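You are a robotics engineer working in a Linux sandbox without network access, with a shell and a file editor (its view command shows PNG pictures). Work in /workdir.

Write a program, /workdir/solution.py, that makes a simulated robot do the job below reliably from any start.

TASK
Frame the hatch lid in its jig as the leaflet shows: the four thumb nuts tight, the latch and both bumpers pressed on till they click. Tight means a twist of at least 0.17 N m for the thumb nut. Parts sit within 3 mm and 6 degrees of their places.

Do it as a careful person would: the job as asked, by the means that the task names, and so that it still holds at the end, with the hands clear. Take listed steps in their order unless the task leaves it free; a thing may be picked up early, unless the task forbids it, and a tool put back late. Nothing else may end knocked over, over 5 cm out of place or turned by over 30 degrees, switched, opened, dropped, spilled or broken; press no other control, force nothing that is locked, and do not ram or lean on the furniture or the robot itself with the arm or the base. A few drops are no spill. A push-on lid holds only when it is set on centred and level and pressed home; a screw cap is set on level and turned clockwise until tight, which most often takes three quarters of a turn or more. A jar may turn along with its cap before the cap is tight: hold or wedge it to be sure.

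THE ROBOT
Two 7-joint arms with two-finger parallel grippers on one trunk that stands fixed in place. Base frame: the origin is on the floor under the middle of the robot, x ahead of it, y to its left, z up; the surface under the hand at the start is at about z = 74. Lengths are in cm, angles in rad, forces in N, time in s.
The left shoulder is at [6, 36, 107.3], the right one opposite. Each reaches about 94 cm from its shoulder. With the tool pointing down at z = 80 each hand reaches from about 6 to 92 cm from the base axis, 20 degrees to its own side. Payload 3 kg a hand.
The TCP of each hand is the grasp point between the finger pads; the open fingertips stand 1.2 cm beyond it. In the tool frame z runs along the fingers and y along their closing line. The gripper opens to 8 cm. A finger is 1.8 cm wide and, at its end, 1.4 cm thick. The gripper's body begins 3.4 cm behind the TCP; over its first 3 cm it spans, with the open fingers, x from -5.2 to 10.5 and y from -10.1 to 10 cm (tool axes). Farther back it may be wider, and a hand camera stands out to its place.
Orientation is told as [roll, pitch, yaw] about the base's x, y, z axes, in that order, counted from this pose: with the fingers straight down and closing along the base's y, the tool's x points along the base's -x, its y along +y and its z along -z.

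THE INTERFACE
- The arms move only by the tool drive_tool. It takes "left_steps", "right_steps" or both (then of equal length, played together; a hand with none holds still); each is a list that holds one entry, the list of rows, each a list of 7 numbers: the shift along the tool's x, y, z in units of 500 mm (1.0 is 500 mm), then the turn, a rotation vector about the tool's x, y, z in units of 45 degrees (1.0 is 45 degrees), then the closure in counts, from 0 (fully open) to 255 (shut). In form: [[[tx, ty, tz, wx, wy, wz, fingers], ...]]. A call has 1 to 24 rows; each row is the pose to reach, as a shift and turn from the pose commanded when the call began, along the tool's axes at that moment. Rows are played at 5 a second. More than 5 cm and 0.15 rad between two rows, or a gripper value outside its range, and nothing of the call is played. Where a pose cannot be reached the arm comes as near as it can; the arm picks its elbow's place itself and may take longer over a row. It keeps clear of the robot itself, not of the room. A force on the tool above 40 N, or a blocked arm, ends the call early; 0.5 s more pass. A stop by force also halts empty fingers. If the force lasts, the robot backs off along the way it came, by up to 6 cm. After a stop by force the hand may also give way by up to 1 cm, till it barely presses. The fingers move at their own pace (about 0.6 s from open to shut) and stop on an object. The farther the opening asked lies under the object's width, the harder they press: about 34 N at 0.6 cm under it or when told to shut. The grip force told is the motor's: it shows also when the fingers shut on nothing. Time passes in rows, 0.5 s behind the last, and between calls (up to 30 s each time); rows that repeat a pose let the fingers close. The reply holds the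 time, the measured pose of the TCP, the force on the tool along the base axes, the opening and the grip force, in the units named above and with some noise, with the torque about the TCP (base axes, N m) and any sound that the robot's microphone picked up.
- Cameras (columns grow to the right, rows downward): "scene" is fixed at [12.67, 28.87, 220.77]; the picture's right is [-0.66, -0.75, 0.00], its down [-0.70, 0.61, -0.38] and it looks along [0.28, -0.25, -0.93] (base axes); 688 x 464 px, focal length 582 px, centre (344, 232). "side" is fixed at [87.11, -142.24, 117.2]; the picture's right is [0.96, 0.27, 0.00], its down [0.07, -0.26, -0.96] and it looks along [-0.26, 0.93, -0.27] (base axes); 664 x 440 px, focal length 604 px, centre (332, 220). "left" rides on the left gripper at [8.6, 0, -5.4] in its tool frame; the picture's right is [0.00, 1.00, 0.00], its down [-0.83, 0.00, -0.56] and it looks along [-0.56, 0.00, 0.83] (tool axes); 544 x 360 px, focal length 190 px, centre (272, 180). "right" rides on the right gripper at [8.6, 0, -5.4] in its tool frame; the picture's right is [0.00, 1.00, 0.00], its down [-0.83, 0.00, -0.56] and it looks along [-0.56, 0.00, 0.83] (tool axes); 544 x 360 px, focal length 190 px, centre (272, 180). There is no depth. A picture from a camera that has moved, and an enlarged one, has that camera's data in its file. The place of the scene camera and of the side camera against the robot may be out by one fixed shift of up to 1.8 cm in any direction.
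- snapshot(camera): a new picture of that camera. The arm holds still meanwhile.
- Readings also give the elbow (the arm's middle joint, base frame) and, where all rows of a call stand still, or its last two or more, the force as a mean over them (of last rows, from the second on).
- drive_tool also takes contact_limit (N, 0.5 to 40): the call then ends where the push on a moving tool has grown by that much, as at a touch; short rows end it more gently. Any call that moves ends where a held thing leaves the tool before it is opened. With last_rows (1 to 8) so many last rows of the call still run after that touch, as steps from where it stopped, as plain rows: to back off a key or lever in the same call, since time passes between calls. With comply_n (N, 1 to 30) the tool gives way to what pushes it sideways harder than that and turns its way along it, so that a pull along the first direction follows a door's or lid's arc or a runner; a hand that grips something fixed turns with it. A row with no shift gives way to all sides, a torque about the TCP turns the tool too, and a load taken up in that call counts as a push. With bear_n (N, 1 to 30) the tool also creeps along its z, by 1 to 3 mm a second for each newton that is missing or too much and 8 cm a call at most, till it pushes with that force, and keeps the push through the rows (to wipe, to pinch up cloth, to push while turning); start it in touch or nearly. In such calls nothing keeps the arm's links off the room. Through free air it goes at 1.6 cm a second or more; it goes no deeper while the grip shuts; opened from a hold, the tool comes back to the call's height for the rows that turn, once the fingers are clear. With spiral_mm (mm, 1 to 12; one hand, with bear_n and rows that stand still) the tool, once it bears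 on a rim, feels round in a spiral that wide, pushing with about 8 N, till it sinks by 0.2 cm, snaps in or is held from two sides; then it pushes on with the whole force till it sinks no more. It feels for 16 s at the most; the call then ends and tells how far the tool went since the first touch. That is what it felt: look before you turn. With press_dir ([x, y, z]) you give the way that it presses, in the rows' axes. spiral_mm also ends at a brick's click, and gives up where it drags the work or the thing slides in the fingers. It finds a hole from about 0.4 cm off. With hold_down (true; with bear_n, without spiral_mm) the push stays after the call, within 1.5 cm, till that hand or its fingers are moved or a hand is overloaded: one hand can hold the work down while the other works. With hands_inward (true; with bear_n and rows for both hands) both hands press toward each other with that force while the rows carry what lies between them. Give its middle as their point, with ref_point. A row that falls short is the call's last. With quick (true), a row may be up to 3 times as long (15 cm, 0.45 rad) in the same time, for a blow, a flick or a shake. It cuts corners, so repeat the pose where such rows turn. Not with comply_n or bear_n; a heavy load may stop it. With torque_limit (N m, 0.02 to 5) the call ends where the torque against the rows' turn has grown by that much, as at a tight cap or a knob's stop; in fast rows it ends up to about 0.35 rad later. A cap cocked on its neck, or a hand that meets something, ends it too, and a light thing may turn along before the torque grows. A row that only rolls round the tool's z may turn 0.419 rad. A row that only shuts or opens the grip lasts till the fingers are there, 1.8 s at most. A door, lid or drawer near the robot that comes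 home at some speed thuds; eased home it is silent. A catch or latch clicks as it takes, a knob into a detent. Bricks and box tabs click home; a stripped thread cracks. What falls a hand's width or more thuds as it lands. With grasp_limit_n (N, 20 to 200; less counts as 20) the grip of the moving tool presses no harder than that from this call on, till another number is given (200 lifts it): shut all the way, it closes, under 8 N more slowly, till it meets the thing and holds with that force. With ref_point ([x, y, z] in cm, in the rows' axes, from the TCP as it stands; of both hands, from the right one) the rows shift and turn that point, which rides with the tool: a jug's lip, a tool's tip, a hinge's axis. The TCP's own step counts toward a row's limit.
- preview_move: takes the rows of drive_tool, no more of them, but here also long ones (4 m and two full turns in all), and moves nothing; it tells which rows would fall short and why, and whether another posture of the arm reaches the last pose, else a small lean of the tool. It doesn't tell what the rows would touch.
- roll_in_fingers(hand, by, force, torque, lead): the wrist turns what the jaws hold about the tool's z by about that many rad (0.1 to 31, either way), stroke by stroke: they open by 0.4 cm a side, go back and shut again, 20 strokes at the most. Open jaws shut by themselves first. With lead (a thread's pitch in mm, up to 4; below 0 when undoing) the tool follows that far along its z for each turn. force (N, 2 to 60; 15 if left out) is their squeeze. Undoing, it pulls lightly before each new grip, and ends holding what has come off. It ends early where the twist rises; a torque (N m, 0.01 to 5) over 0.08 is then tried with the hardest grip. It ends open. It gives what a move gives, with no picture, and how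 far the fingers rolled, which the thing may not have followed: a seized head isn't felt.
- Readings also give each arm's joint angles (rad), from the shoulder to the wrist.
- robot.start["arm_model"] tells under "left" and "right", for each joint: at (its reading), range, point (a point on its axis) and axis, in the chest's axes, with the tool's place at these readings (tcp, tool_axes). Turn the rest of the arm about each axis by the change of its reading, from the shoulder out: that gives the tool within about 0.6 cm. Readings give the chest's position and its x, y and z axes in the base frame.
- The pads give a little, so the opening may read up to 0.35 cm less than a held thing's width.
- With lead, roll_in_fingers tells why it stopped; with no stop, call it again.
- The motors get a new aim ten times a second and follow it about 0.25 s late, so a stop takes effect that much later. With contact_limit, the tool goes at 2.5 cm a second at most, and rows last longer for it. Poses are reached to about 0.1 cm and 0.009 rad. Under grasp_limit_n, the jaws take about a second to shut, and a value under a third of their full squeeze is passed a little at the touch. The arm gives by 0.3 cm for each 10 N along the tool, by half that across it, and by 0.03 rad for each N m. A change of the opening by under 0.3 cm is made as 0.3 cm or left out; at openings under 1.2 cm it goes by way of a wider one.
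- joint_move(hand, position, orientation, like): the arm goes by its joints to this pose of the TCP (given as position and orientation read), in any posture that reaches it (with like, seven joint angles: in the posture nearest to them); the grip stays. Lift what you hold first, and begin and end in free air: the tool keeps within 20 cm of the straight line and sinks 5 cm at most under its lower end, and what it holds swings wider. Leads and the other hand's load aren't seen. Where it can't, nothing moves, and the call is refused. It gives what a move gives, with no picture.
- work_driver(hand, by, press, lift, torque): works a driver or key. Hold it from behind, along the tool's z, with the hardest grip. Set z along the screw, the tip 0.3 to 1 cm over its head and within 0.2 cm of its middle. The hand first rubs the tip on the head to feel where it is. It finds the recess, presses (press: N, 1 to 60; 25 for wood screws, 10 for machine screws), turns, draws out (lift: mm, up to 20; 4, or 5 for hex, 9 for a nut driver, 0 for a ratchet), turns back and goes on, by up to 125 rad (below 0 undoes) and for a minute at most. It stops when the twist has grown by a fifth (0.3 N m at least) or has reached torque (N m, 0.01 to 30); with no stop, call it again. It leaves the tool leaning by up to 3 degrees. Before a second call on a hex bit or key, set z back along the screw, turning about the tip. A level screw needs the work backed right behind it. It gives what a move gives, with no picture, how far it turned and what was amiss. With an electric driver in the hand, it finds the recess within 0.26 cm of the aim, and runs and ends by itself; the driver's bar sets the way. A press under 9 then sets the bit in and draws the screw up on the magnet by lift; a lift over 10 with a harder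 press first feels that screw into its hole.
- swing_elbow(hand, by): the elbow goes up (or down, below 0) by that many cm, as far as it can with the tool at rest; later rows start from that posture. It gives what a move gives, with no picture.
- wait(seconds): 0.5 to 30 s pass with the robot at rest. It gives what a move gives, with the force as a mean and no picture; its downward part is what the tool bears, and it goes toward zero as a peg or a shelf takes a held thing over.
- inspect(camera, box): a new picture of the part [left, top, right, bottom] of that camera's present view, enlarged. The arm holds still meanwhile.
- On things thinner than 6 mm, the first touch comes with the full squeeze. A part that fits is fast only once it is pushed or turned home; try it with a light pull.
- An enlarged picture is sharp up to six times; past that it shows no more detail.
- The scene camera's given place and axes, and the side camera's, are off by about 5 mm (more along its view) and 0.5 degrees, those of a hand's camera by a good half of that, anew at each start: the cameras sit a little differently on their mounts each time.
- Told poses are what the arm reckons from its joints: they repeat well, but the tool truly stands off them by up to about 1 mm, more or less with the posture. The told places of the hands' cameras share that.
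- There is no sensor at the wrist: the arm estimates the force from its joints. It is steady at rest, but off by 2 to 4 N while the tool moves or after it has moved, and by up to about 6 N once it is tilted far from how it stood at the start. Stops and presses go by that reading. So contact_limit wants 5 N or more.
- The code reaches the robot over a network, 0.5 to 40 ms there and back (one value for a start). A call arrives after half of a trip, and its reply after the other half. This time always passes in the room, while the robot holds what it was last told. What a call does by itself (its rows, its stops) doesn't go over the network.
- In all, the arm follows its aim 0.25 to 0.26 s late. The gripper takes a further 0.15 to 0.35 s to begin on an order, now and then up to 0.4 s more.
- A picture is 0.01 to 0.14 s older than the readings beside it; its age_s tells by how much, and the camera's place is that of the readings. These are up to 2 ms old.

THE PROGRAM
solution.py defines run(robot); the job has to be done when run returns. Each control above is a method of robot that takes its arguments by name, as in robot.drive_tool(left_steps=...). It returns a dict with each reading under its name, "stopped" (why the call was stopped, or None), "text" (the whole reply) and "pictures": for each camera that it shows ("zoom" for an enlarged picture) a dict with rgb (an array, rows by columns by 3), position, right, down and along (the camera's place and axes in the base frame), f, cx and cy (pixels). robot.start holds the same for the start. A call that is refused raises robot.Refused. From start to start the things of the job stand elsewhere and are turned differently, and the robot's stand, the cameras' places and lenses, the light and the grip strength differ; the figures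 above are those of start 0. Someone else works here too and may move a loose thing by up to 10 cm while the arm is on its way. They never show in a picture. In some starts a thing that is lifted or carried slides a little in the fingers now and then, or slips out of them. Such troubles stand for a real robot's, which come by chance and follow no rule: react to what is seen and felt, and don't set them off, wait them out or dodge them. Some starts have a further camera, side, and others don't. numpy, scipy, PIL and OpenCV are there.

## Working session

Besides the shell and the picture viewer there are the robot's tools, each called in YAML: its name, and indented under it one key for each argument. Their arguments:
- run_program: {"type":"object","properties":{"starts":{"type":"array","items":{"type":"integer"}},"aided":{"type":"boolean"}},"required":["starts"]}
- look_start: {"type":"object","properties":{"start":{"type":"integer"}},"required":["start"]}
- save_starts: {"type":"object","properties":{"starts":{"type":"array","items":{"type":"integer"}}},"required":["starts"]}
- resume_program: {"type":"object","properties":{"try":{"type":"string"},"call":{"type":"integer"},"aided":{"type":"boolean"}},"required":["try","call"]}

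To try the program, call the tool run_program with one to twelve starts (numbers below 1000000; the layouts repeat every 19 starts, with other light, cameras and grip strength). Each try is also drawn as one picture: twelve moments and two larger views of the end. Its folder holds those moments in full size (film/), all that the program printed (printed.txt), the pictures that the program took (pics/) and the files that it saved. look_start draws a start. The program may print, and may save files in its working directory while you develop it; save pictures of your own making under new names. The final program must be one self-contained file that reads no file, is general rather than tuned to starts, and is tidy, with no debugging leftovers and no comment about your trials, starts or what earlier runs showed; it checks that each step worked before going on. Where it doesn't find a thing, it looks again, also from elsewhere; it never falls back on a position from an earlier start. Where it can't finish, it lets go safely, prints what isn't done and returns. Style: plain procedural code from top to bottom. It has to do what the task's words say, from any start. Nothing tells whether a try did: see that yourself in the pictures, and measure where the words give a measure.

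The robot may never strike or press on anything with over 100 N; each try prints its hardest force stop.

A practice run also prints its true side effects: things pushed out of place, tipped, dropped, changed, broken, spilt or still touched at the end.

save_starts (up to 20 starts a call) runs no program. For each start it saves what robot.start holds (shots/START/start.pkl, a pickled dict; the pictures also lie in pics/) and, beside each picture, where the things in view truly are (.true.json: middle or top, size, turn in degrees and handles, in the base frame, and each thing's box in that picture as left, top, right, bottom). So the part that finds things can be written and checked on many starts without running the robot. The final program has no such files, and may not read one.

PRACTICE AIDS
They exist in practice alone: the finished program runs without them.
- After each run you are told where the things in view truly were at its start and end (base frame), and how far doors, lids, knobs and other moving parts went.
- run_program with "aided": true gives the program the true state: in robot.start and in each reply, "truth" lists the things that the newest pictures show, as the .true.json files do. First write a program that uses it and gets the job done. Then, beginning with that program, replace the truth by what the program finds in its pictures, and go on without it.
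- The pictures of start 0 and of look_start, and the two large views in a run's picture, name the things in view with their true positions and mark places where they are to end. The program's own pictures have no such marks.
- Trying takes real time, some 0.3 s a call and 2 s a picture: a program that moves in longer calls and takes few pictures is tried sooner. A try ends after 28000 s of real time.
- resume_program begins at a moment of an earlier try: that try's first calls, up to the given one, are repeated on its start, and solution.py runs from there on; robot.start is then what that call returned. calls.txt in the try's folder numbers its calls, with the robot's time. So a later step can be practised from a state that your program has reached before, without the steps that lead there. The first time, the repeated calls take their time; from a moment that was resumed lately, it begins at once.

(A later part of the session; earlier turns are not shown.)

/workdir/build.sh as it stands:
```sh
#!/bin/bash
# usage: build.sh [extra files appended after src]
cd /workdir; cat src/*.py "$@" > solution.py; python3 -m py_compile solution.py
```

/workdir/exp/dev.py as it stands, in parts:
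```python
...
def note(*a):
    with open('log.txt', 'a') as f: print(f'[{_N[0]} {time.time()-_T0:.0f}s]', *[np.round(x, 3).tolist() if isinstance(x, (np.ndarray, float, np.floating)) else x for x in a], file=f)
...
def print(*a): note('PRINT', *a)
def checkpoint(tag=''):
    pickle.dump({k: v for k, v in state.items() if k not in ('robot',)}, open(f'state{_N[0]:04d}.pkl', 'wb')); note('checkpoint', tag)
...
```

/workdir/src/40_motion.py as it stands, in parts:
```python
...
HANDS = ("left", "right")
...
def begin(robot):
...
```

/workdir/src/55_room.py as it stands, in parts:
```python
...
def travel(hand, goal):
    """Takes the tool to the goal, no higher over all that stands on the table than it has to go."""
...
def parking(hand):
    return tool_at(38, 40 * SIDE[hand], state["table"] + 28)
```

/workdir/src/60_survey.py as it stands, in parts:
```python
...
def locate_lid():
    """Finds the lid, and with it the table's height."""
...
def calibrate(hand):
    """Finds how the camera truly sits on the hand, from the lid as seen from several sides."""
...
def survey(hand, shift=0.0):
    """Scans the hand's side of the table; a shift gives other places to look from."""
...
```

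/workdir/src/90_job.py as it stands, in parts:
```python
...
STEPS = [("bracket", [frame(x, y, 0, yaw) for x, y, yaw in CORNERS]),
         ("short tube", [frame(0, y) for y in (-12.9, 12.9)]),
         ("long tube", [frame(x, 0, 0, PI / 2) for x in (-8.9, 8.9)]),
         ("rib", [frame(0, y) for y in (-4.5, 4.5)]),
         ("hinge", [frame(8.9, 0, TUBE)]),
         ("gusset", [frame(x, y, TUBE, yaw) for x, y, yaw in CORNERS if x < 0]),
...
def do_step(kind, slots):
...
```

```bash
cd /workdir && cat src/70_plan.py src/80_handle.py
```

```text
# ------------------------------------------------------------------ planning a carry

# For each kind: the thickness that is pinched, the least height of the fingertips over the part's underside,
# and the places where it may be pinched, as x, y, the way the wall runs there, and a cost.
ROUND = [(0, 0, yaw, 0) for yaw in np.arange(8) * PI / 8]
PINCHES = {
    "bracket": (TUBE, 0.3, [(s * np.cos(yaw), s * np.sin(yaw), yaw, 0.4 * (s - 2.2))
                            for yaw in (0, PI / 2) for s in (2.2, 3.2, 4.3)]),
    "short tube": (TUBE, 0.3, [(s, 0, 0, 0.4 * abs(s)) for s in (0, -1.2, 1.2, -2.4, 2.4)]),
    "long tube": (TUBE, 0.3, [(s, 0, 0, 0.4 * abs(s)) for s in (0, -2, 2, -4, 4, -6, 6)]),
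    "rib": (TUBE, 0.3, [(s, 0, 0, 0.4 * abs(s)) for s in (0, -2, 2, -4, 4, -6, 6)]),
    "hinge": (0.2, 1.0, [(1.05, s, PI / 2, 0.4 * abs(s)) for s in (0, -2, 2, -4, 4, -6, 6)]),
    "gusset": (0.2, 0.45, [((4.15 - s) / 2 ** 0.5, (4.15 + s) / 2 ** 0.5, -PI / 4, 0.6 * abs(s)) for s in (0, -1.2, 1.2)]),
    "nut": (2.48, 0.65, ROUND),
    "latch": (4.0, 1.45, [(0, 0, 0, 0)]),
    "bumper": (1.64, 0.35, ROUND)}
LEANS = (0, 0.14, -0.14, 0.28, -0.28, 0.42, -0.42, 0.55)
PICK_ROOM, DROP_ROOM = 1.0, 0.7    # how much wider than the part the fingers open, to take it and to let it go


def opening_for(kind, room):
    return max(PINCHES[kind][0] + room, 1.4)


def grips_of(kind, rolls=(0,)):
    """The ways to hold a kind: tool poses in the part's frame, and their costs.

    The tool may lean along the pinched wall and, with a roll, across it.
    """
    _, low, places = PINCHES[kind]
    poses, costs = [], []
    for (x, y, yaw, cost), flip, lean, roll in itertools.product(places, (0, PI), LEANS, rolls):
        dip = 0.85 * abs(np.sin(lean)) + max((opening_for(kind, PICK_ROOM) / 2 + 1.4) * abs(np.sin(roll)) - 0.17, 0)
        poses.append(tool_at(x, y, low + dip + 0.3, yaw + flip, lean, roll) @ frame(z=0.3 - TIP))
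        costs.append(cost + 5 * abs(lean) + 10 * abs(roll))
    return np.array(poses), np.array(costs)


def alike(kind, pose):
    """The poses that look the same as this one."""
    turns = SYMMETRY.get(kind, 1) or 16
    return [pose @ frame(yaw=2 * PI * turn / turns) for turn in range(turns)]


def fitting_effort(hand, kind, poses, maps):
    """The effort of tool poses that fit a part, best with the camera facing the lid's middle."""
    inward = state["lid"][:2, 3] - poses[..., :2, 3]
    cost = effort(hand, poses, opening_for(kind, DROP_ROOM), maps) + 0.04 * (inward * poses[..., :2, 0]).sum(-1)
    return np.where(poses[..., 2, 2] > -0.999, np.inf, cost) if kind == "nut" else cost


def resting_places(kind, maps, near):
    """Poses at which a part can lie free on the table or on the sheet, the nearest first."""
    lid, outline = state["lid"], np.c_[footprint(kind, np.eye(4)), np.zeros(len(footprint(kind, np.eye(4))))]
    outline = outline[::1 + len(outline) // 40]
    bare = cv2.erode(np.uint8(state["bare"]), disc(2.0)) > 0
    centres = apply(lid, grid(-24, 18, -45, 45, 0, 3))
    for x, y, _ in centres[np.argsort(np.linalg.norm(centres[:, :2] - near, axis=1))]:
        on_sheet = (np.abs(apply(inverse(lid), (x, y, 0))[:2]) < (7, 11)).all()
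        z = lid[2, 3] if on_sheet else state["table"]
        for yaw in np.arange(8 // (SYMMETRY.get(kind, 1) or 8)) * PI / 4:
            pose = frame(x, y, z, yaw) @ frame(*-outline.mean(0))
            under = cells(apply(pose, outline))
            if maps[2][under].max() < z + 0.03 and (maps[0][under].min() > z - 0.03 if on_sheet else bare[under].all()):
                yield pose


def doubt(part):
    return 25 * max(0.55 - part["share"], 0)


def plan_carry(parts, slots):
    """The best carry that brings one of the parts into a slot or, failing that, to a place from where it gets there.

    Gives the part, the hand, the grip, the goal, and the slot or None.
    """
    kind, lid = parts[0]["kind"], state["lid"]
    grips, costs = grips_of(kind)
    opening, carries, known = opening_for(kind, PICK_ROOM), [], []
    goals = [(slot, lid @ pose) for slot in slots for pose in alike(kind, slot)]
    for part in parts:
        maps = height_maps(part)
        taking = np.array([effort(hand, part["pose"] @ grips, opening, maps) for hand in HANDS])
        fitting = np.array([[fitting_effort(hand, kind, goal @ grips, maps) for hand in HANDS] for _, goal in goals]) + costs
        total = taking + fitting + doubt(part)
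        goal, hand, grip = np.unravel_index(total.argmin(), total.shape)
        carries.append((total.min(), part, HANDS[hand], grips[grip], goals[goal][1], goals[goal][0]))
        known.append((part, maps, fitting.min(0)))
    for rolls, enough in (((0,), 5), ((0.13, -0.13), 99), ((0.24, -0.24), 99)):
        if min(carry[0] for carry in carries) < enough:
            continue
        first_grips, first_costs = grips_of(kind, rolls)
        for part, maps, fitting in known:
            taking = np.array([effort(hand, part["pose"] @ first_grips, opening, maps) for hand in HANDS]) + first_costs
            rests = resting_places(kind, maps, lid[:2, 3] - (6, 0)) if np.isfinite(taking.min()) else ()
            for rest in itertools.islice(rests, 120):
                turned = np.array(alike(kind, rest))
                first = taking + np.stack([effort(hand, turned[:, None] @ first_grips, opening, maps) for hand in HANDS], 1)
                second = fitting + np.array([effort(hand, rest @ grips, opening, maps) for hand in HANDS])
                turn, hand, grip = np.unravel_index(first.argmin(), first.shape)
                cost = 4 + 0.5 * first.min() + second.min() + doubt(part) + 0.03 * length(rest[:2, 3] - lid[:2, 3])
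                carries.append((cost, part, HANDS[hand], first_grips[grip], turned[turn], None))
    best = min(carries, key=lambda carry: carry[0])
    if np.isinf(best[0]):
        raise Trouble(f"no way was found to carry a {kind}")
    return best[1:]


# ------------------------------------------------------------------ close looks

def box_round(shape, pose, margin):
    corners = np.concatenate(shape["corners"])
    return apply(pose, list(itertools.product(*zip(corners.min(0) - margin, corners.max(0) + margin))))


def level(pose):
    return frame(*pose[:3, 3], heading(pose))


def tilt(pose):
    return float(np.arccos(np.clip(pose[2, 2], -1, 1)))


def see_loose(hand, part):
    """Takes a close look at a part that lies free; gives how far it is from where it was thought to be."""
    kind = part["kind"]
    views = views_of(hand, box_round(SHAPES[kind], part["pose"], 1.0), 2.0)
    pose, share, count = fit_flat(kind, part["pose"], views)
    if share < 0.55 or count < 30:
        raise Trouble(f"the {kind} is not where it was")
    moved = length(between(part["pose"], pose) * (1, 1, 0, 0, 0, 5))
    part.update(pose=frame(*pose[:2, 3], part["pose"][2, 3], heading(pose)), share=share)
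    return moved


def see_held(hand):
    """Finds how the part sits in the fingers."""
    part = state["held"][hand]
    kind, pivot = part["kind"], level(part["grip"] @ DOWN)
    shape, pose = add_shape(new_shape(), SHAPES[kind], inverse(pivot)), tool(hand) @ part["in_hand"] @ pivot
    views, roll = views_of(hand, box_round(shape, pose, 0.6), 2.5), abs(part["grip"][2, 1])
    best = (pose, 0.0, 0)
    for search in ((0.25, 0, 0.25, roll, 0.05, 0), (0.9, 0, 0.6, roll, 0.2, 0)):
        found = fit(shape, pose, views, search, (0.3, 0.05, 0.1, 0.01 + roll, 0.03, 0.01))
        best = max(best, found, key=lambda found: found[1])
        if best[1] > 0.78:
            break
    if best[1] < 0.5:
        raise Trouble(f"the {kind} was not made out in the fingers")
    part["in_hand"] = inverse(tool(hand)) @ best[0] @ inverse(pivot)


def see_lid(hand):
    """Finds the lid anew from where the hand is, with the parts that are on it; gives its pose and the views."""
    lid, shape = state["lid"], add_shape(new_shape(), LID, np.eye(4))
    for part in state["parts"]:
        if "slot" in part:
            add_shape(shape, SHAPES[part["kind"]], part["slot"])
    held = [(SHAPES[part["kind"]], tool(hand) @ part["in_hand"]) for part in state["held"].values()]
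    views = views_of(hand, apply(lid, LID["points"]), 2.0)
    seen, share, count = fit(shape, lid, views, (0.3, 0.3, 0.2, 0, 0, 0), (0.2, 0.2, 0.1, 0.004, 0.004, 0.01), held)
    if share < 0.35:
        raise Trouble("the lid was not made out")
    return seen, views


def see_seated(hand, part, seat):
    """Tells whether the part lies in its seat, a pose in the lid's frame."""
    kind = part["kind"]
    lid, views = see_lid(hand)
    views += views_of(hand, box_round(SHAPES[kind], lid @ seat, 0.5), 1.0)
    pose, share, _ = fit(SHAPES[kind], lid @ seat, views, (0.15, 0.15, 0.3, 0, 0, 0), (0.06, 0.06, 0.3, 0.03, 0.03, 0.01), standing(part))
    holes = apply(inverse(lid @ seat) @ pose, holes_of(kind))
    part["pose"] = pose
    return share > 0.55 and np.abs(holes - holes_of(kind)).max() < 0.2


def holes_of(kind):
    return np.array([(x, y, 0) for x, y in SHAPES[kind]["holes"]])


# ------------------------------------------------------------------ taking and fitting a part

def pick_up(hand, part, grip):
    """Takes the part, unless a close look calls for a new plan; tells whether it did."""
    kind = part["kind"]
    choose_opening(hand, opening_for(kind, PICK_ROOM))
    travel(hand, raised(part["pose"] @ grip, 4.5))
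    if see_loose(hand, part) > 0.7:
        return False
    goal = part["pose"] @ grip
    move(hand, raised(goal, 2.0), pace=2.0)
    settle(hand, raised(goal, 2.0), np.zeros((1, 3)), 0.1)
    if move(hand, goal, pace=0.4, contact_limit=8)["stopped"] and tool(hand)[2, 3] > goal[2, 3] + 0.3:
        raise Trouble(f"the fingers met something at the {kind}")
    set_fingers(hand, 0)
    if not holds(hand, kind) or width(hand) > PINCHES[kind][0] + 0.35:
        raise Trouble(f"the fingers did not close on the {kind}")
    part.update(grip=grip, in_hand=inverse(tool(hand)) @ part["pose"])
    state["held"][hand] = part
    move(hand, raised(goal, 0.8), pace=0.5)
    see_held(hand)
    return True


def let_go(hand, room):
    """Opens the fingers a little, and draws them up."""
    part = state["held"].pop(hand)
    part["pose"] = tool(hand) @ part["in_hand"]
    set_fingers(hand, opening_for(part["kind"], room))
    move(hand, raised(state["aim"][hand], 4.5), pace=1.5)


def set_down(hand, goal):
    part = state["held"][hand]
    travel(hand, raised(goal @ inverse(part["in_hand"]), 1.2))
    see_held(hand)
    move(hand, raised(goal @ inverse(part["in_hand"]), 0.03), pace=0.3, contact_limit=7)
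    let_go(hand, PICK_ROOM)
    part["pose"] = frame(*part["pose"][:2, 3], goal[2, 3], heading(part["pose"]))


# How far over its seat a part comes to rest on its pins before it is screwed or pressed home.
FIRST_REST = {"nut": 0.57, "latch": 0.3, "bumper": 0.3}


def thread_on(hand, seat):
    """Lines the held part up over its pins and lowers it on to them; gives the tool's pose with the part home."""
    part = state["held"][hand]
    kind, holes = part["kind"], holes_of(part["kind"])
    tips = [LID["pins"][np.linalg.norm(LID["pins"][:, :2] - at[:2], axis=1).argmin(), 2] for at in apply(seat, holes)]
    over = max(*tips, TUBE) - seat[2, 3]
    for attempt in range(3):
        hover = raised(state["lid"] @ seat @ inverse(part["in_hand"]), over + 0.7)
        if attempt:
            move(hand, raised(tool(hand), hover[2, 3] - tool(hand)[2, 3]), hover, pace=1.0)
        else:
            travel(hand, hover)
        see_held(hand)
        home = level(see_lid(hand)[0] @ seat) @ inverse(part["in_hand"])
        settle(hand, raised(home, over + 0.22), apply(part["in_hand"], holes), 0.04)
        rest = home[2, 3] + FIRST_REST.get(kind, 0)
        move(hand, raised(home, max(FIRST_REST.get(kind, 0) - 0.15, 0)), pace=0.2, contact_limit=9)
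        if tool(hand)[2, 3] > rest + 0.25:
            play(hand, [state["aim"][hand]] * 3, bear_n=10, spiral_mm=2)
        if tool(hand)[2, 3] < rest + 0.25:
            return home
    raise Trouble(f"the {kind} did not go on its pins")


def tighten(hand, home):
    """Runs the nut down its stud in long strokes, and draws it tight."""
    part, run = state["held"].pop(hand), 0.0
    radius, azimuth, _, turn, _, _ = to_polar(hand, home)
    while run < 27:
        height = home[2, 3] + FIRST_REST["nut"] - PITCH * run / (2 * PI)
        if run:
            set_fingers(hand, opening_for("nut", PICK_ROOM))
            spin(hand, -4.8)
            turn = 2.4
        move(hand, from_polar(hand, (radius, azimuth, height - 0.12, turn, 0, 0)), pace=1.0)
        set_fingers(hand, 0)
        if spin(hand, turn + 2.4, torque_limit=0.5)["stopped"]:
            break
        run += turn + 2.4
    for _ in range(4):
        reply = call("roll_in_fingers", hand=hand, by=14.0, lead=10 * PITCH, force=30, torque=0.35)
        state["aim"][hand] = tool(hand)
        if reply["stopped"]:
            break
    choose_opening(hand, width(hand))
    move(hand, raised(state["aim"][hand], 4.5), pace=1.5)
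    if "twist" not in str(reply["stopped"]):
        raise Trouble("a nut did not come tight")


PITCH = 0.1


def spin(hand, angle, **options):
    """Turns the tool about its own axis, clockwise from above."""
    for _ in range(2):
        turns = np.linspace(0, angle / 2, int(abs(angle) / 0.8) + 2)[1:]
        reply = play(hand, [state["aim"][hand] @ frame(yaw=turn) for turn in turns], **options)
        if reply["stopped"]:
            break
    return reply


def press_home(hand, home):
    """Presses the held part on till it clicks."""
    part = state["held"][hand]
    reply = play(hand, [state["aim"][hand]] * 6, bear_n=28, press_dir=list(-tool(hand)[2, :3]))
    move(hand, raised(home, 0.1), pace=0.5)
    let_go(hand, DROP_ROOM)


def set_in(hand, goal, slot):
    part = state["held"][hand]
    kind, seat = part["kind"], inverse(state["lid"]) @ goal
    home = thread_on(hand, seat)
    if kind == "nut":
        tighten(hand, home)
    elif kind in FIRST_REST:
        press_home(hand, home)
    else:
        let_go(hand, DROP_ROOM)
    if not see_seated(hand, part, seat):
        raise Trouble(f"the {kind} is not seated")
    part.update(pose=state["lid"] @ slot, slot=slot)
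```

```bash
cd /workdir && cat src/90_job.py exp/dev.py exp/t2.py off.py t_plan.py mont.py
```

```text
# ------------------------------------------------------------------ the job

# The leaflet's steps: a kind and its slots, as poses in the lid's frame.
CORNERS = [(-8.9, -12.9, 0), (8.9, -12.9, PI / 2), (8.9, 12.9, PI), (-8.9, 12.9, -PI / 2)]
STEPS = [("bracket", [frame(x, y, 0, yaw) for x, y, yaw in CORNERS]),
         ("short tube", [frame(0, y) for y in (-12.9, 12.9)]),
         ("long tube", [frame(x, 0, 0, PI / 2) for x in (-8.9, 8.9)]),
         ("rib", [frame(0, y) for y in (-4.5, 4.5)]),
         ("hinge", [frame(8.9, 0, TUBE)]),
         ("gusset", [frame(x, y, TUBE, yaw) for x, y, yaw in CORNERS if x < 0]),
         ("nut", [frame(x, y, TUBE + PLATE) for x, y, _ in CORNERS]),
         ("latch", [frame(-5.8, 0)]),
         ("bumper", [frame(-8.9, y, TUBE) for y in (-5, 5)])]


def loose(kind):
    return [part for part in state["parts"] if part["kind"] == kind and "slot" not in part]


def open_slots(slots):
    return [slot for slot in slots if not any(np.allclose(part.get("slot", 0), slot) for part in state["parts"])]


def look_again(hand, part):
    """Forgets where the part was, and scans round that place."""
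    x, y = part["pose"][:2, 3]
    move(hand, raised(tool(hand), 3))
    state["parts"] = [other for other in state["parts"] if other is not part]
    scan(hand, x - 5, y, 26, 0.2, (x - 15, x + 15, y - 18, y + 18))


def do_step(kind, slots):
    for _ in range(len(slots) + 10):
        if not open_slots(slots):
            return
        if not loose(kind):
            for hand in HANDS:
                survey(hand, 8)
            continue
        part, hand, grip, goal, slot = plan_carry(loose(kind), open_slots(slots))
        try:
            if not pick_up(hand, part, grip):
                continue
            if slot is None:
                set_down(hand, goal)
            else:
                set_in(hand, goal, slot)
        except Trouble as trouble:
            print(trouble)
            if hand in state["held"]:
                let_go(hand, PICK_ROOM)
            look_again(hand, part)
    raise Trouble(f"the {kind} step took too many tries")


# ================= development hooks
import pickle, time, sys, traceback
_T0 = time.time(); _N = [0]; _K = [0]
def note(*a):
    with open('log.txt', 'a') as f: print(f'[{_N[0]} {time.time()-_T0:.0f}s]', *[np.round(x, 3).tolist() if isinstance(x, (np.ndarray, float, np.floating)) else x for x in a], file=f)
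def p6(P): return np.r_[P[:3, 3], Rotation.from_matrix(P[:3, :3]).as_euler('xyz')]
_call = call
def call(control, **a):
    _N[0] += 1
    r = _call(control, **a)
    extra = {k: v for k, v in r.items() if not k.startswith(('left', 'right', 'chest')) and k not in ('stopped', 'text', 't', 'pictures')}
    if r.get('stopped') or extra or 'bear_n' in a or control not in ('drive_tool', 'inspect', 'snapshot'):
        h = a.get('hand') or ('left' if 'left_steps' in a else 'right')
        note('CALL', control, {k: v for k, v in a.items() if 'steps' not in k and k != 'press_dir'}, str(r.get('stopped'))[:75], extra, 't', r['t'], r[h + '_position'], 'F', r[h + '_wrist_force'], 'w', r[h + '_gripper_width'])
    return r
def overlay(view, shape, pose, things=()):
    im = view['rgb'].copy(); e = find_edges(view, shape, pose, 0.15, things)
    if e:
        for p, w in zip(e['pixel'], match(e, np.zeros(6), 0.025)[1]):
            cv2.circle(im, (int((p[0]-.5)*16), int((p[1]-.5)*16)), 12, (0, 255, 0) if w > 0.4 else (255, 0, 0), -1, cv2.LINE_AA, 4)
    return im
_fit = fit
def fit(shape, pose, views, search, free, things=()):
    out = _fit(shape, pose, views, search, free, things); who = sys._getframe(1).f_code.co_name
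    if who == '<genexpr>': who = sys._getframe(3).f_code.co_name
    if who != 'find_parts' and views:
        _K[0] += 1; name = f'f{_N[0]:04d}_{_K[0]}_{who}'
        note('fit', name, 'd', between(pose, out[0]), 'q', round(out[1], 2), out[2], len(views))
        ims = [overlay(v, shape, out[0], things) for v in views[:6]]; c = min(len(ims), 2 if len(ims) < 5 else 3)
        ims += [ims[0] * 0] * (-len(ims) % c)
        cv2.imwrite(name + '.jpg', np.vstack([np.hstack(ims[i:i + c]) for i in range(0, len(ims), c)])[..., ::-1])
    return out
import builtins
def print(*a): note('PRINT', *a)
def checkpoint(tag=''):
    pickle.dump({k: v for k, v in state.items() if k not in ('robot',)}, open(f'state{_N[0]:04d}.pkl', 'wb')); note('checkpoint', tag)
def restore(robot, path):
    state.update(pickle.load(open(path, 'rb')), robot=robot); _N[0] = int(path[-8:-4]); state.setdefault('aim', {h: tool(h) for h in HANDS})
_move = move
def move(hand, *goals, **o):
    r = _move(hand, *goals, **o)
    if sys._getframe(1).f_code.co_name in ('travel','settle','let_go','pick_up','tighten','look_again') and not r['stopped']: return r
    note(' move', sys._getframe(1).f_code.co_name, hand[0], 'err', between(goals[-1], tool(hand)), 'F', reading(hand, 'wrist_force'), 'w', width(hand), 'STOP' if r['stopped'] else '')
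    return r
_settle = settle
def settle(hand, goal, points, tol):
    n = _N[0]; m = _settle(hand, goal, points, tol)
    if tol < .1: note(' settle', m, _N[0] - n)
    return m
_plan_carry = plan_carry
def plan_carry(parts, slots):
    checkpoint(parts[0]['kind'])
    out = part, hand, grip, goal, slot = _plan_carry(parts, slots)
    note('PLAN', part['kind'], hand, p6(part['pose'])[[0, 1, 5]].round(1), 'grip', p6(grip).round(2), 'to', p6(goal)[[0, 1, 5]].round(1), slot is not None)
    return out
def run(robot):
    begin(robot)
    try:
        locate_lid()
        for hand in HANDS: calibrate(hand); survey(hand)
        checkpoint('surveyed')
        for kind, slots in STEPS: do_step(kind, slots[:1] if kind == 'nut' else slots)
        builtins.print('all done')
    except Exception as e:
        note(traceback.format_exc()); builtins.print(repr(e))
import pickle,glob,json,time,sys
for f in sorted(glob.glob('/workdir/src/*.py')): exec(compile(open(f).read(),f,'exec'))
from PIL import Image
from mont import mont
def survey_views(s):
    V=pickle.load(open(glob.glob(f'/workdir/runs/00[67]_start{s}/survey.pkl')[0],'rb'))
    H=hand_shape(8.0)
    for v in V: v['hand']=[(H,v['tool'])]
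    return V
def truth(s):
    return json.load(open(f'/workdir/shots/{s}/pics/000_scene.true.json'))['things']
def draw(view,shape,pose,things=(),k=2,im=None):
    if im is None: im=cv2.resize(view['rgb'],None,fx=k,fy=k,interpolation=cv2.INTER_CUBIC)
    e=find_edges(view,shape,pose,0.15,things)
    if e:
        o,w,s=match(e,np.zeros(6),0.025)
        for p,ww in zip(e['pixel'],w):
            cv2.circle(im,(int((p[0]*k-.5)*16),int((p[1]*k-.5)*16)),14,(0,255,0) if ww>0.4 else (255,0,0),-1,cv2.LINE_AA,4)
    return im
def load_state(run,n=None):
    f=sorted(glob.glob(f'/workdir/runs/{run}/state*.pkl'))[-1] if n is None else f'/workdir/runs/{run}/state{n:04d}.pkl'
    state.update(pickle.load(open(f,'rb')))
def pic_view(run,name,hand,opening=8.0):
    j=json.load(open(f'/workdir/runs/{run}/pics/{name}_zoom.json')); told=camera_pose(j)
    return dict(rgb=np.array(Image.open(f'/workdir/runs/{run}/pics/{name}_zoom.png').convert('RGB')),f=j['f'],centre=np.array([j['cx'],j['cy']]),camera=told@state['mount_error'][hand],hand=[(hand_shape(opening),told@inverse(state['mount'][hand]))])
from off import *
import os
res={}
for f in glob.glob('/tmp/det*.pkl'): res.update(pickle.load(open(f,'rb')))
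ORI={'bracket':(2.365,2.365,0),'gusset':(2.5,2.5,0),'hinge':(.2,0,-90),'latch':(-.95,0,-90)}
NAME={'drilled corner bracket':'bracket','long frame tube':'long tube','short frame tube':'short tube','cross rib':'rib','corner gusset':'gusset','lid hinge':'hinge','slam latch':'latch','thumb nut':'nut'}
def setup(s):
    load_state('008_start0'); lid=frame(*res[s][0][:2,3].round(),74.8); state.update(lid=lid,table=74.0,held={})
    f=f'/tmp/leaf{s}.pkl'
    if not os.path.exists(f):
        P=pickle.load(open(f'shots/{s}/start.pkl','rb'))['pictures']['scene']
        v=dict(rgb=P['rgb'],f=P['f'],centre=np.array([P['cx'],P['cy']]),camera=camera_pose(P),hand=[])
        L=find_lid([v],(lid[0,3]-20,lid[0,3]+20,lid[1,3]-25,lid[1,3]+25))
        pickle.dump(find_leaflet([v],lid),open(f,'wb'))
    state['leaflet']=pickle.load(open(f,'rb'))
    parts=[]
    for T in truth(s):
        k=NAME[T['name']]; o=ORI.get(k,(0,0,0))
        parts.append(dict(kind=k,pose=frame(*T['centre'][:2],74,np.radians(T['yaw']-o[2]))@frame(-o[0],-o[1])))
    for p in res[s][1]:
        if p['kind'] in('nut','bumper') and p['share']>.47 and all(gap(footprint(p['kind'],p['pose']),footprint(q['kind'],q['pose']))>.5 for q in parts) and not off_limits(p): parts.append(p)
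    state['parts']=parts
    b=np.zeros(MAP_SIZE,bool); a=cells(lid[:2,3]+(-25,-60)); c=cells(lid[:2,3]+(30,58)); b[a[0]:c[0],a[1]:c[1]]=True; state['bare']=b
if __name__=='__main__':
  for s in map(int,sys.argv[1:]):
    setup(s) if s<100 else load_state(f'013_start{s-100}'); t=time.time(); out=[]
    for kind,slots in STEPS:
        slots=list(slots)
        for _ in range(12):
            parts=[p for p in state['parts'] if p['kind']==kind and 'slot' not in p]
            if not slots or not parts: break
            try: part,hand,grip,goal,slot=plan_carry(parts,slots)
            except Trouble as e: out.append(f'FAIL({kind} {[p["pose"][:2,3].round().tolist() for p in parts]})'); break
            lean=np.arccos(-grip[2,2]); out.append(kind[:2]+hand[0].upper()+(f'{lean:.1f}' if lean>.05 else '')+('' if slot is not None else '>'))
            part['pose']=goal
            if slot is not None: part['slot']=slot; slots=[q for q in slots if q is not slot]
    L=state['leaflet']; print(s,round(time.time()-t),None if L is None else ((L[:2,3]-state['lid'][:2,3]).round().tolist(),round(heading(L),2)),' '.join(out))
import sys
from PIL import Image, ImageDraw
def mont(fs,out,cols=3,rot=False,scale=1.0,label=True):
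    ims=[Image.open(f).convert('RGB') if isinstance(f,str) else Image.fromarray(f) for f in fs]
    if scale!=1: ims=[i.resize((int(i.width*scale),int(i.height*scale)),Image.LANCZOS) for i in ims]
    w=max(i.width for i in ims); h=max(i.height for i in ims)
    rows=(len(ims)+cols-1)//cols
    W=Image.new('RGB',(w*cols,h*rows))
    for j,im in enumerate(ims):
        if rot: im=im.rotate(180)
        if label and isinstance(fs[j],str): ImageDraw.Draw(im).text((3,3),fs[j].split('/')[-1],fill=(255,255,0))
        W.paste(im,((j%cols)*w,(j//cols)*h))
    W.save(out)
if __name__=='__main__':
    mont(sys.argv[3:],sys.argv[1],int(sys.argv[2]))
```

```bash
cd /workdir && ls runs | tr '\n' ' '; for d in runs/013*; do echo $d; tail -4 $d/log.txt | cut -c1-220; ls $d/*.pkl | tail -2; done; cat exp/t3.py
```

```text
002_start0 003_start0 004_start0 005_start0 006_start0 006_start1 006_start2 006_start3 006_start4 006_start5 006_start6 006_start7 006_start8 006_start9 007_start10 007_start11 007_start12 007_start13 007_start14 007_start15 007_start16 007_start17 007_start18 008_start0 008_start13 009_start0 010_start0 011_start0 012_start0 013_start1 013_start15 013_start16 runs/013_start1
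[227 229s]  move set_in r err [-0.014, -0.016, -0.005, 0.001, 0.0, 0.002] F [-1.0, 0.1, -0.8] w 1.17  
[231 231s] fit f0231_53_see_lid d [0.02, 0.021, 0.043, 0.002, 0.001, -0.002] q 0.65 989 2
[231 231s] fit f0231_54_set_in d [-0.041, -0.008, 0.038, 0.001, 0.008, -0.002] q 0.91 235 2
[231 231s] checkpoint long tube
runs/013_start1/state0203.pkl
runs/013_start1/state0231.pkl
runs/013_start15
[411 381s] PLAN hinge right [44.9, -1.9, 3.1] grip [1.05, 0.0, 2.2, 3.14, 0.0, 1.57] to [66.8, -18.0, 1.6] False
[414 384s] fit f0414_83_see_loose d [-0.145, 0.043, -0.08, 0.0, -0.0, -0.011] q 0.59 225 2
[416 385s] CALL drive_tool {'contact_limit': 8} stopped: stopped in row 4 (right hand): the force on the tool changed by as much as was asked; the commanded pose now lies on the row's line, as far along as the tool got |
[416 385s]  move pick_up r err [0.005, -0.078, -1.544, -0.002, -0.0, 0.002] F [0.0, -1.0, 2.1] w 1.53 stopped in row 4 (right hand): the force on the tool changed by as much as was asked; the commanded pose now lies on t
runs/013_start15/state0401.pkl
runs/013_start15/state0411.pkl
runs/013_start16
chest position: [-0.01, 0.0, 107.31]
chest axes: [[1.0, 0.0, 0.0], [0.0, 1.0, 0.0], [0.0, 0.0, 1.0]]
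fingers rolled: 6.004
strokes: 3 ['stopped', 'text', 't', 'chest position', 'chest axes', 'fingers rolled', 'strokes', 'pictures']
runs/013_start16/state0419.pkl
runs/013_start16/state0435.pkl
def run(robot):
    restore(robot, '/workdir/runs/009_start0/state0163.pkl')
    h='left'; P=tool_at(60,10,86,0.3); travel(h,P); P=tool(h)
    def show(tag): note(tag, between(P,tool(h))*[10,10,10,1000,1000,1000])
    def rows(L,**o): call('drive_tool',left_steps=[[[x/50,y/50,z/50,0,0,w/(PI/4),state['closure'][h]] for x,y,z,w in L]],**o)
    for i in range(3): call('wait',seconds=0.5); show('wait')
    for i in range(4): rows([(0,0,0,0)]); show('zero')
    for i in range(6): rows([(0,0.03,0,0)]); show(f'y+{(i+1)*.3:.1f}')
    rows([(0,-0.18,0,0)]); show('back')
    for i in range(4): rows([(0,0,0,0.003)]); show(f'yaw+{(i+1)*3}')
    rows([(0,0,0,-0.012)]); show('back')
    for i in range(5): rows([(0,0,0.2,0)]); show(f'z+{(i+1)*2}')
    rows([(0,0,-1,0)]); show('back')
    for i in range(3):
        rows([(0,0,-k*.5,0) for k in range(1,5)]); rows([(0,0,k*.5,0) for k in range(1,5)]); show('updown')
    for i in range(3):
        rows([(0,0,-k*.5,0) for k in range(1,5)]); rows([(0,0,min(k,4)*.5,0) for k in range(1,10)]); show('updown+hold')
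    r=call('preview_move',left_steps=[[[-1.0,0,0,0,0,0,0]]]); note(r['text'])
```

View /workdir/start0/pics/000_scene.png

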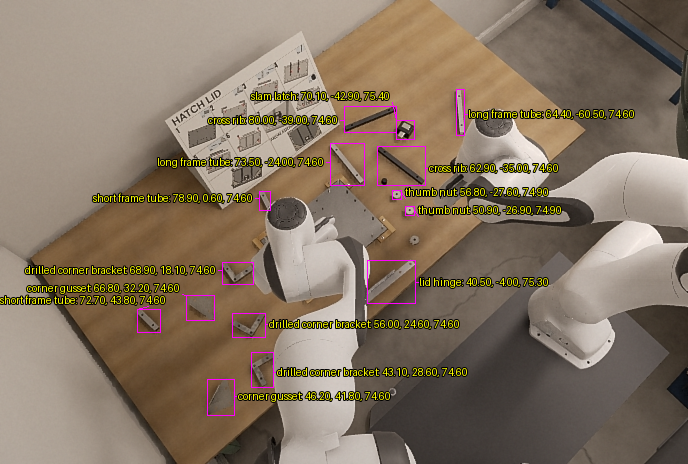

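```bash
cd /workdir && cat > exp/t2.py <<'EOF'
def run(robot):
    begin(robot)
    try:
        locate_lid()
        for hand in HANDS: calibrate(hand); survey(hand)
        checkpoint('surveyed')
        for kind, slots in STEPS: do_step(kind, slots)
        checkpoint('end')
        for hand in HANDS: travel(hand, parking(hand))
        builtins.print('all done')
    except Exception as e:
        note(traceback.format_exc()); builtins.print(repr(e))
EOF
./build.sh exp/dev.py exp/t2.py
```

```text
(no output)
```

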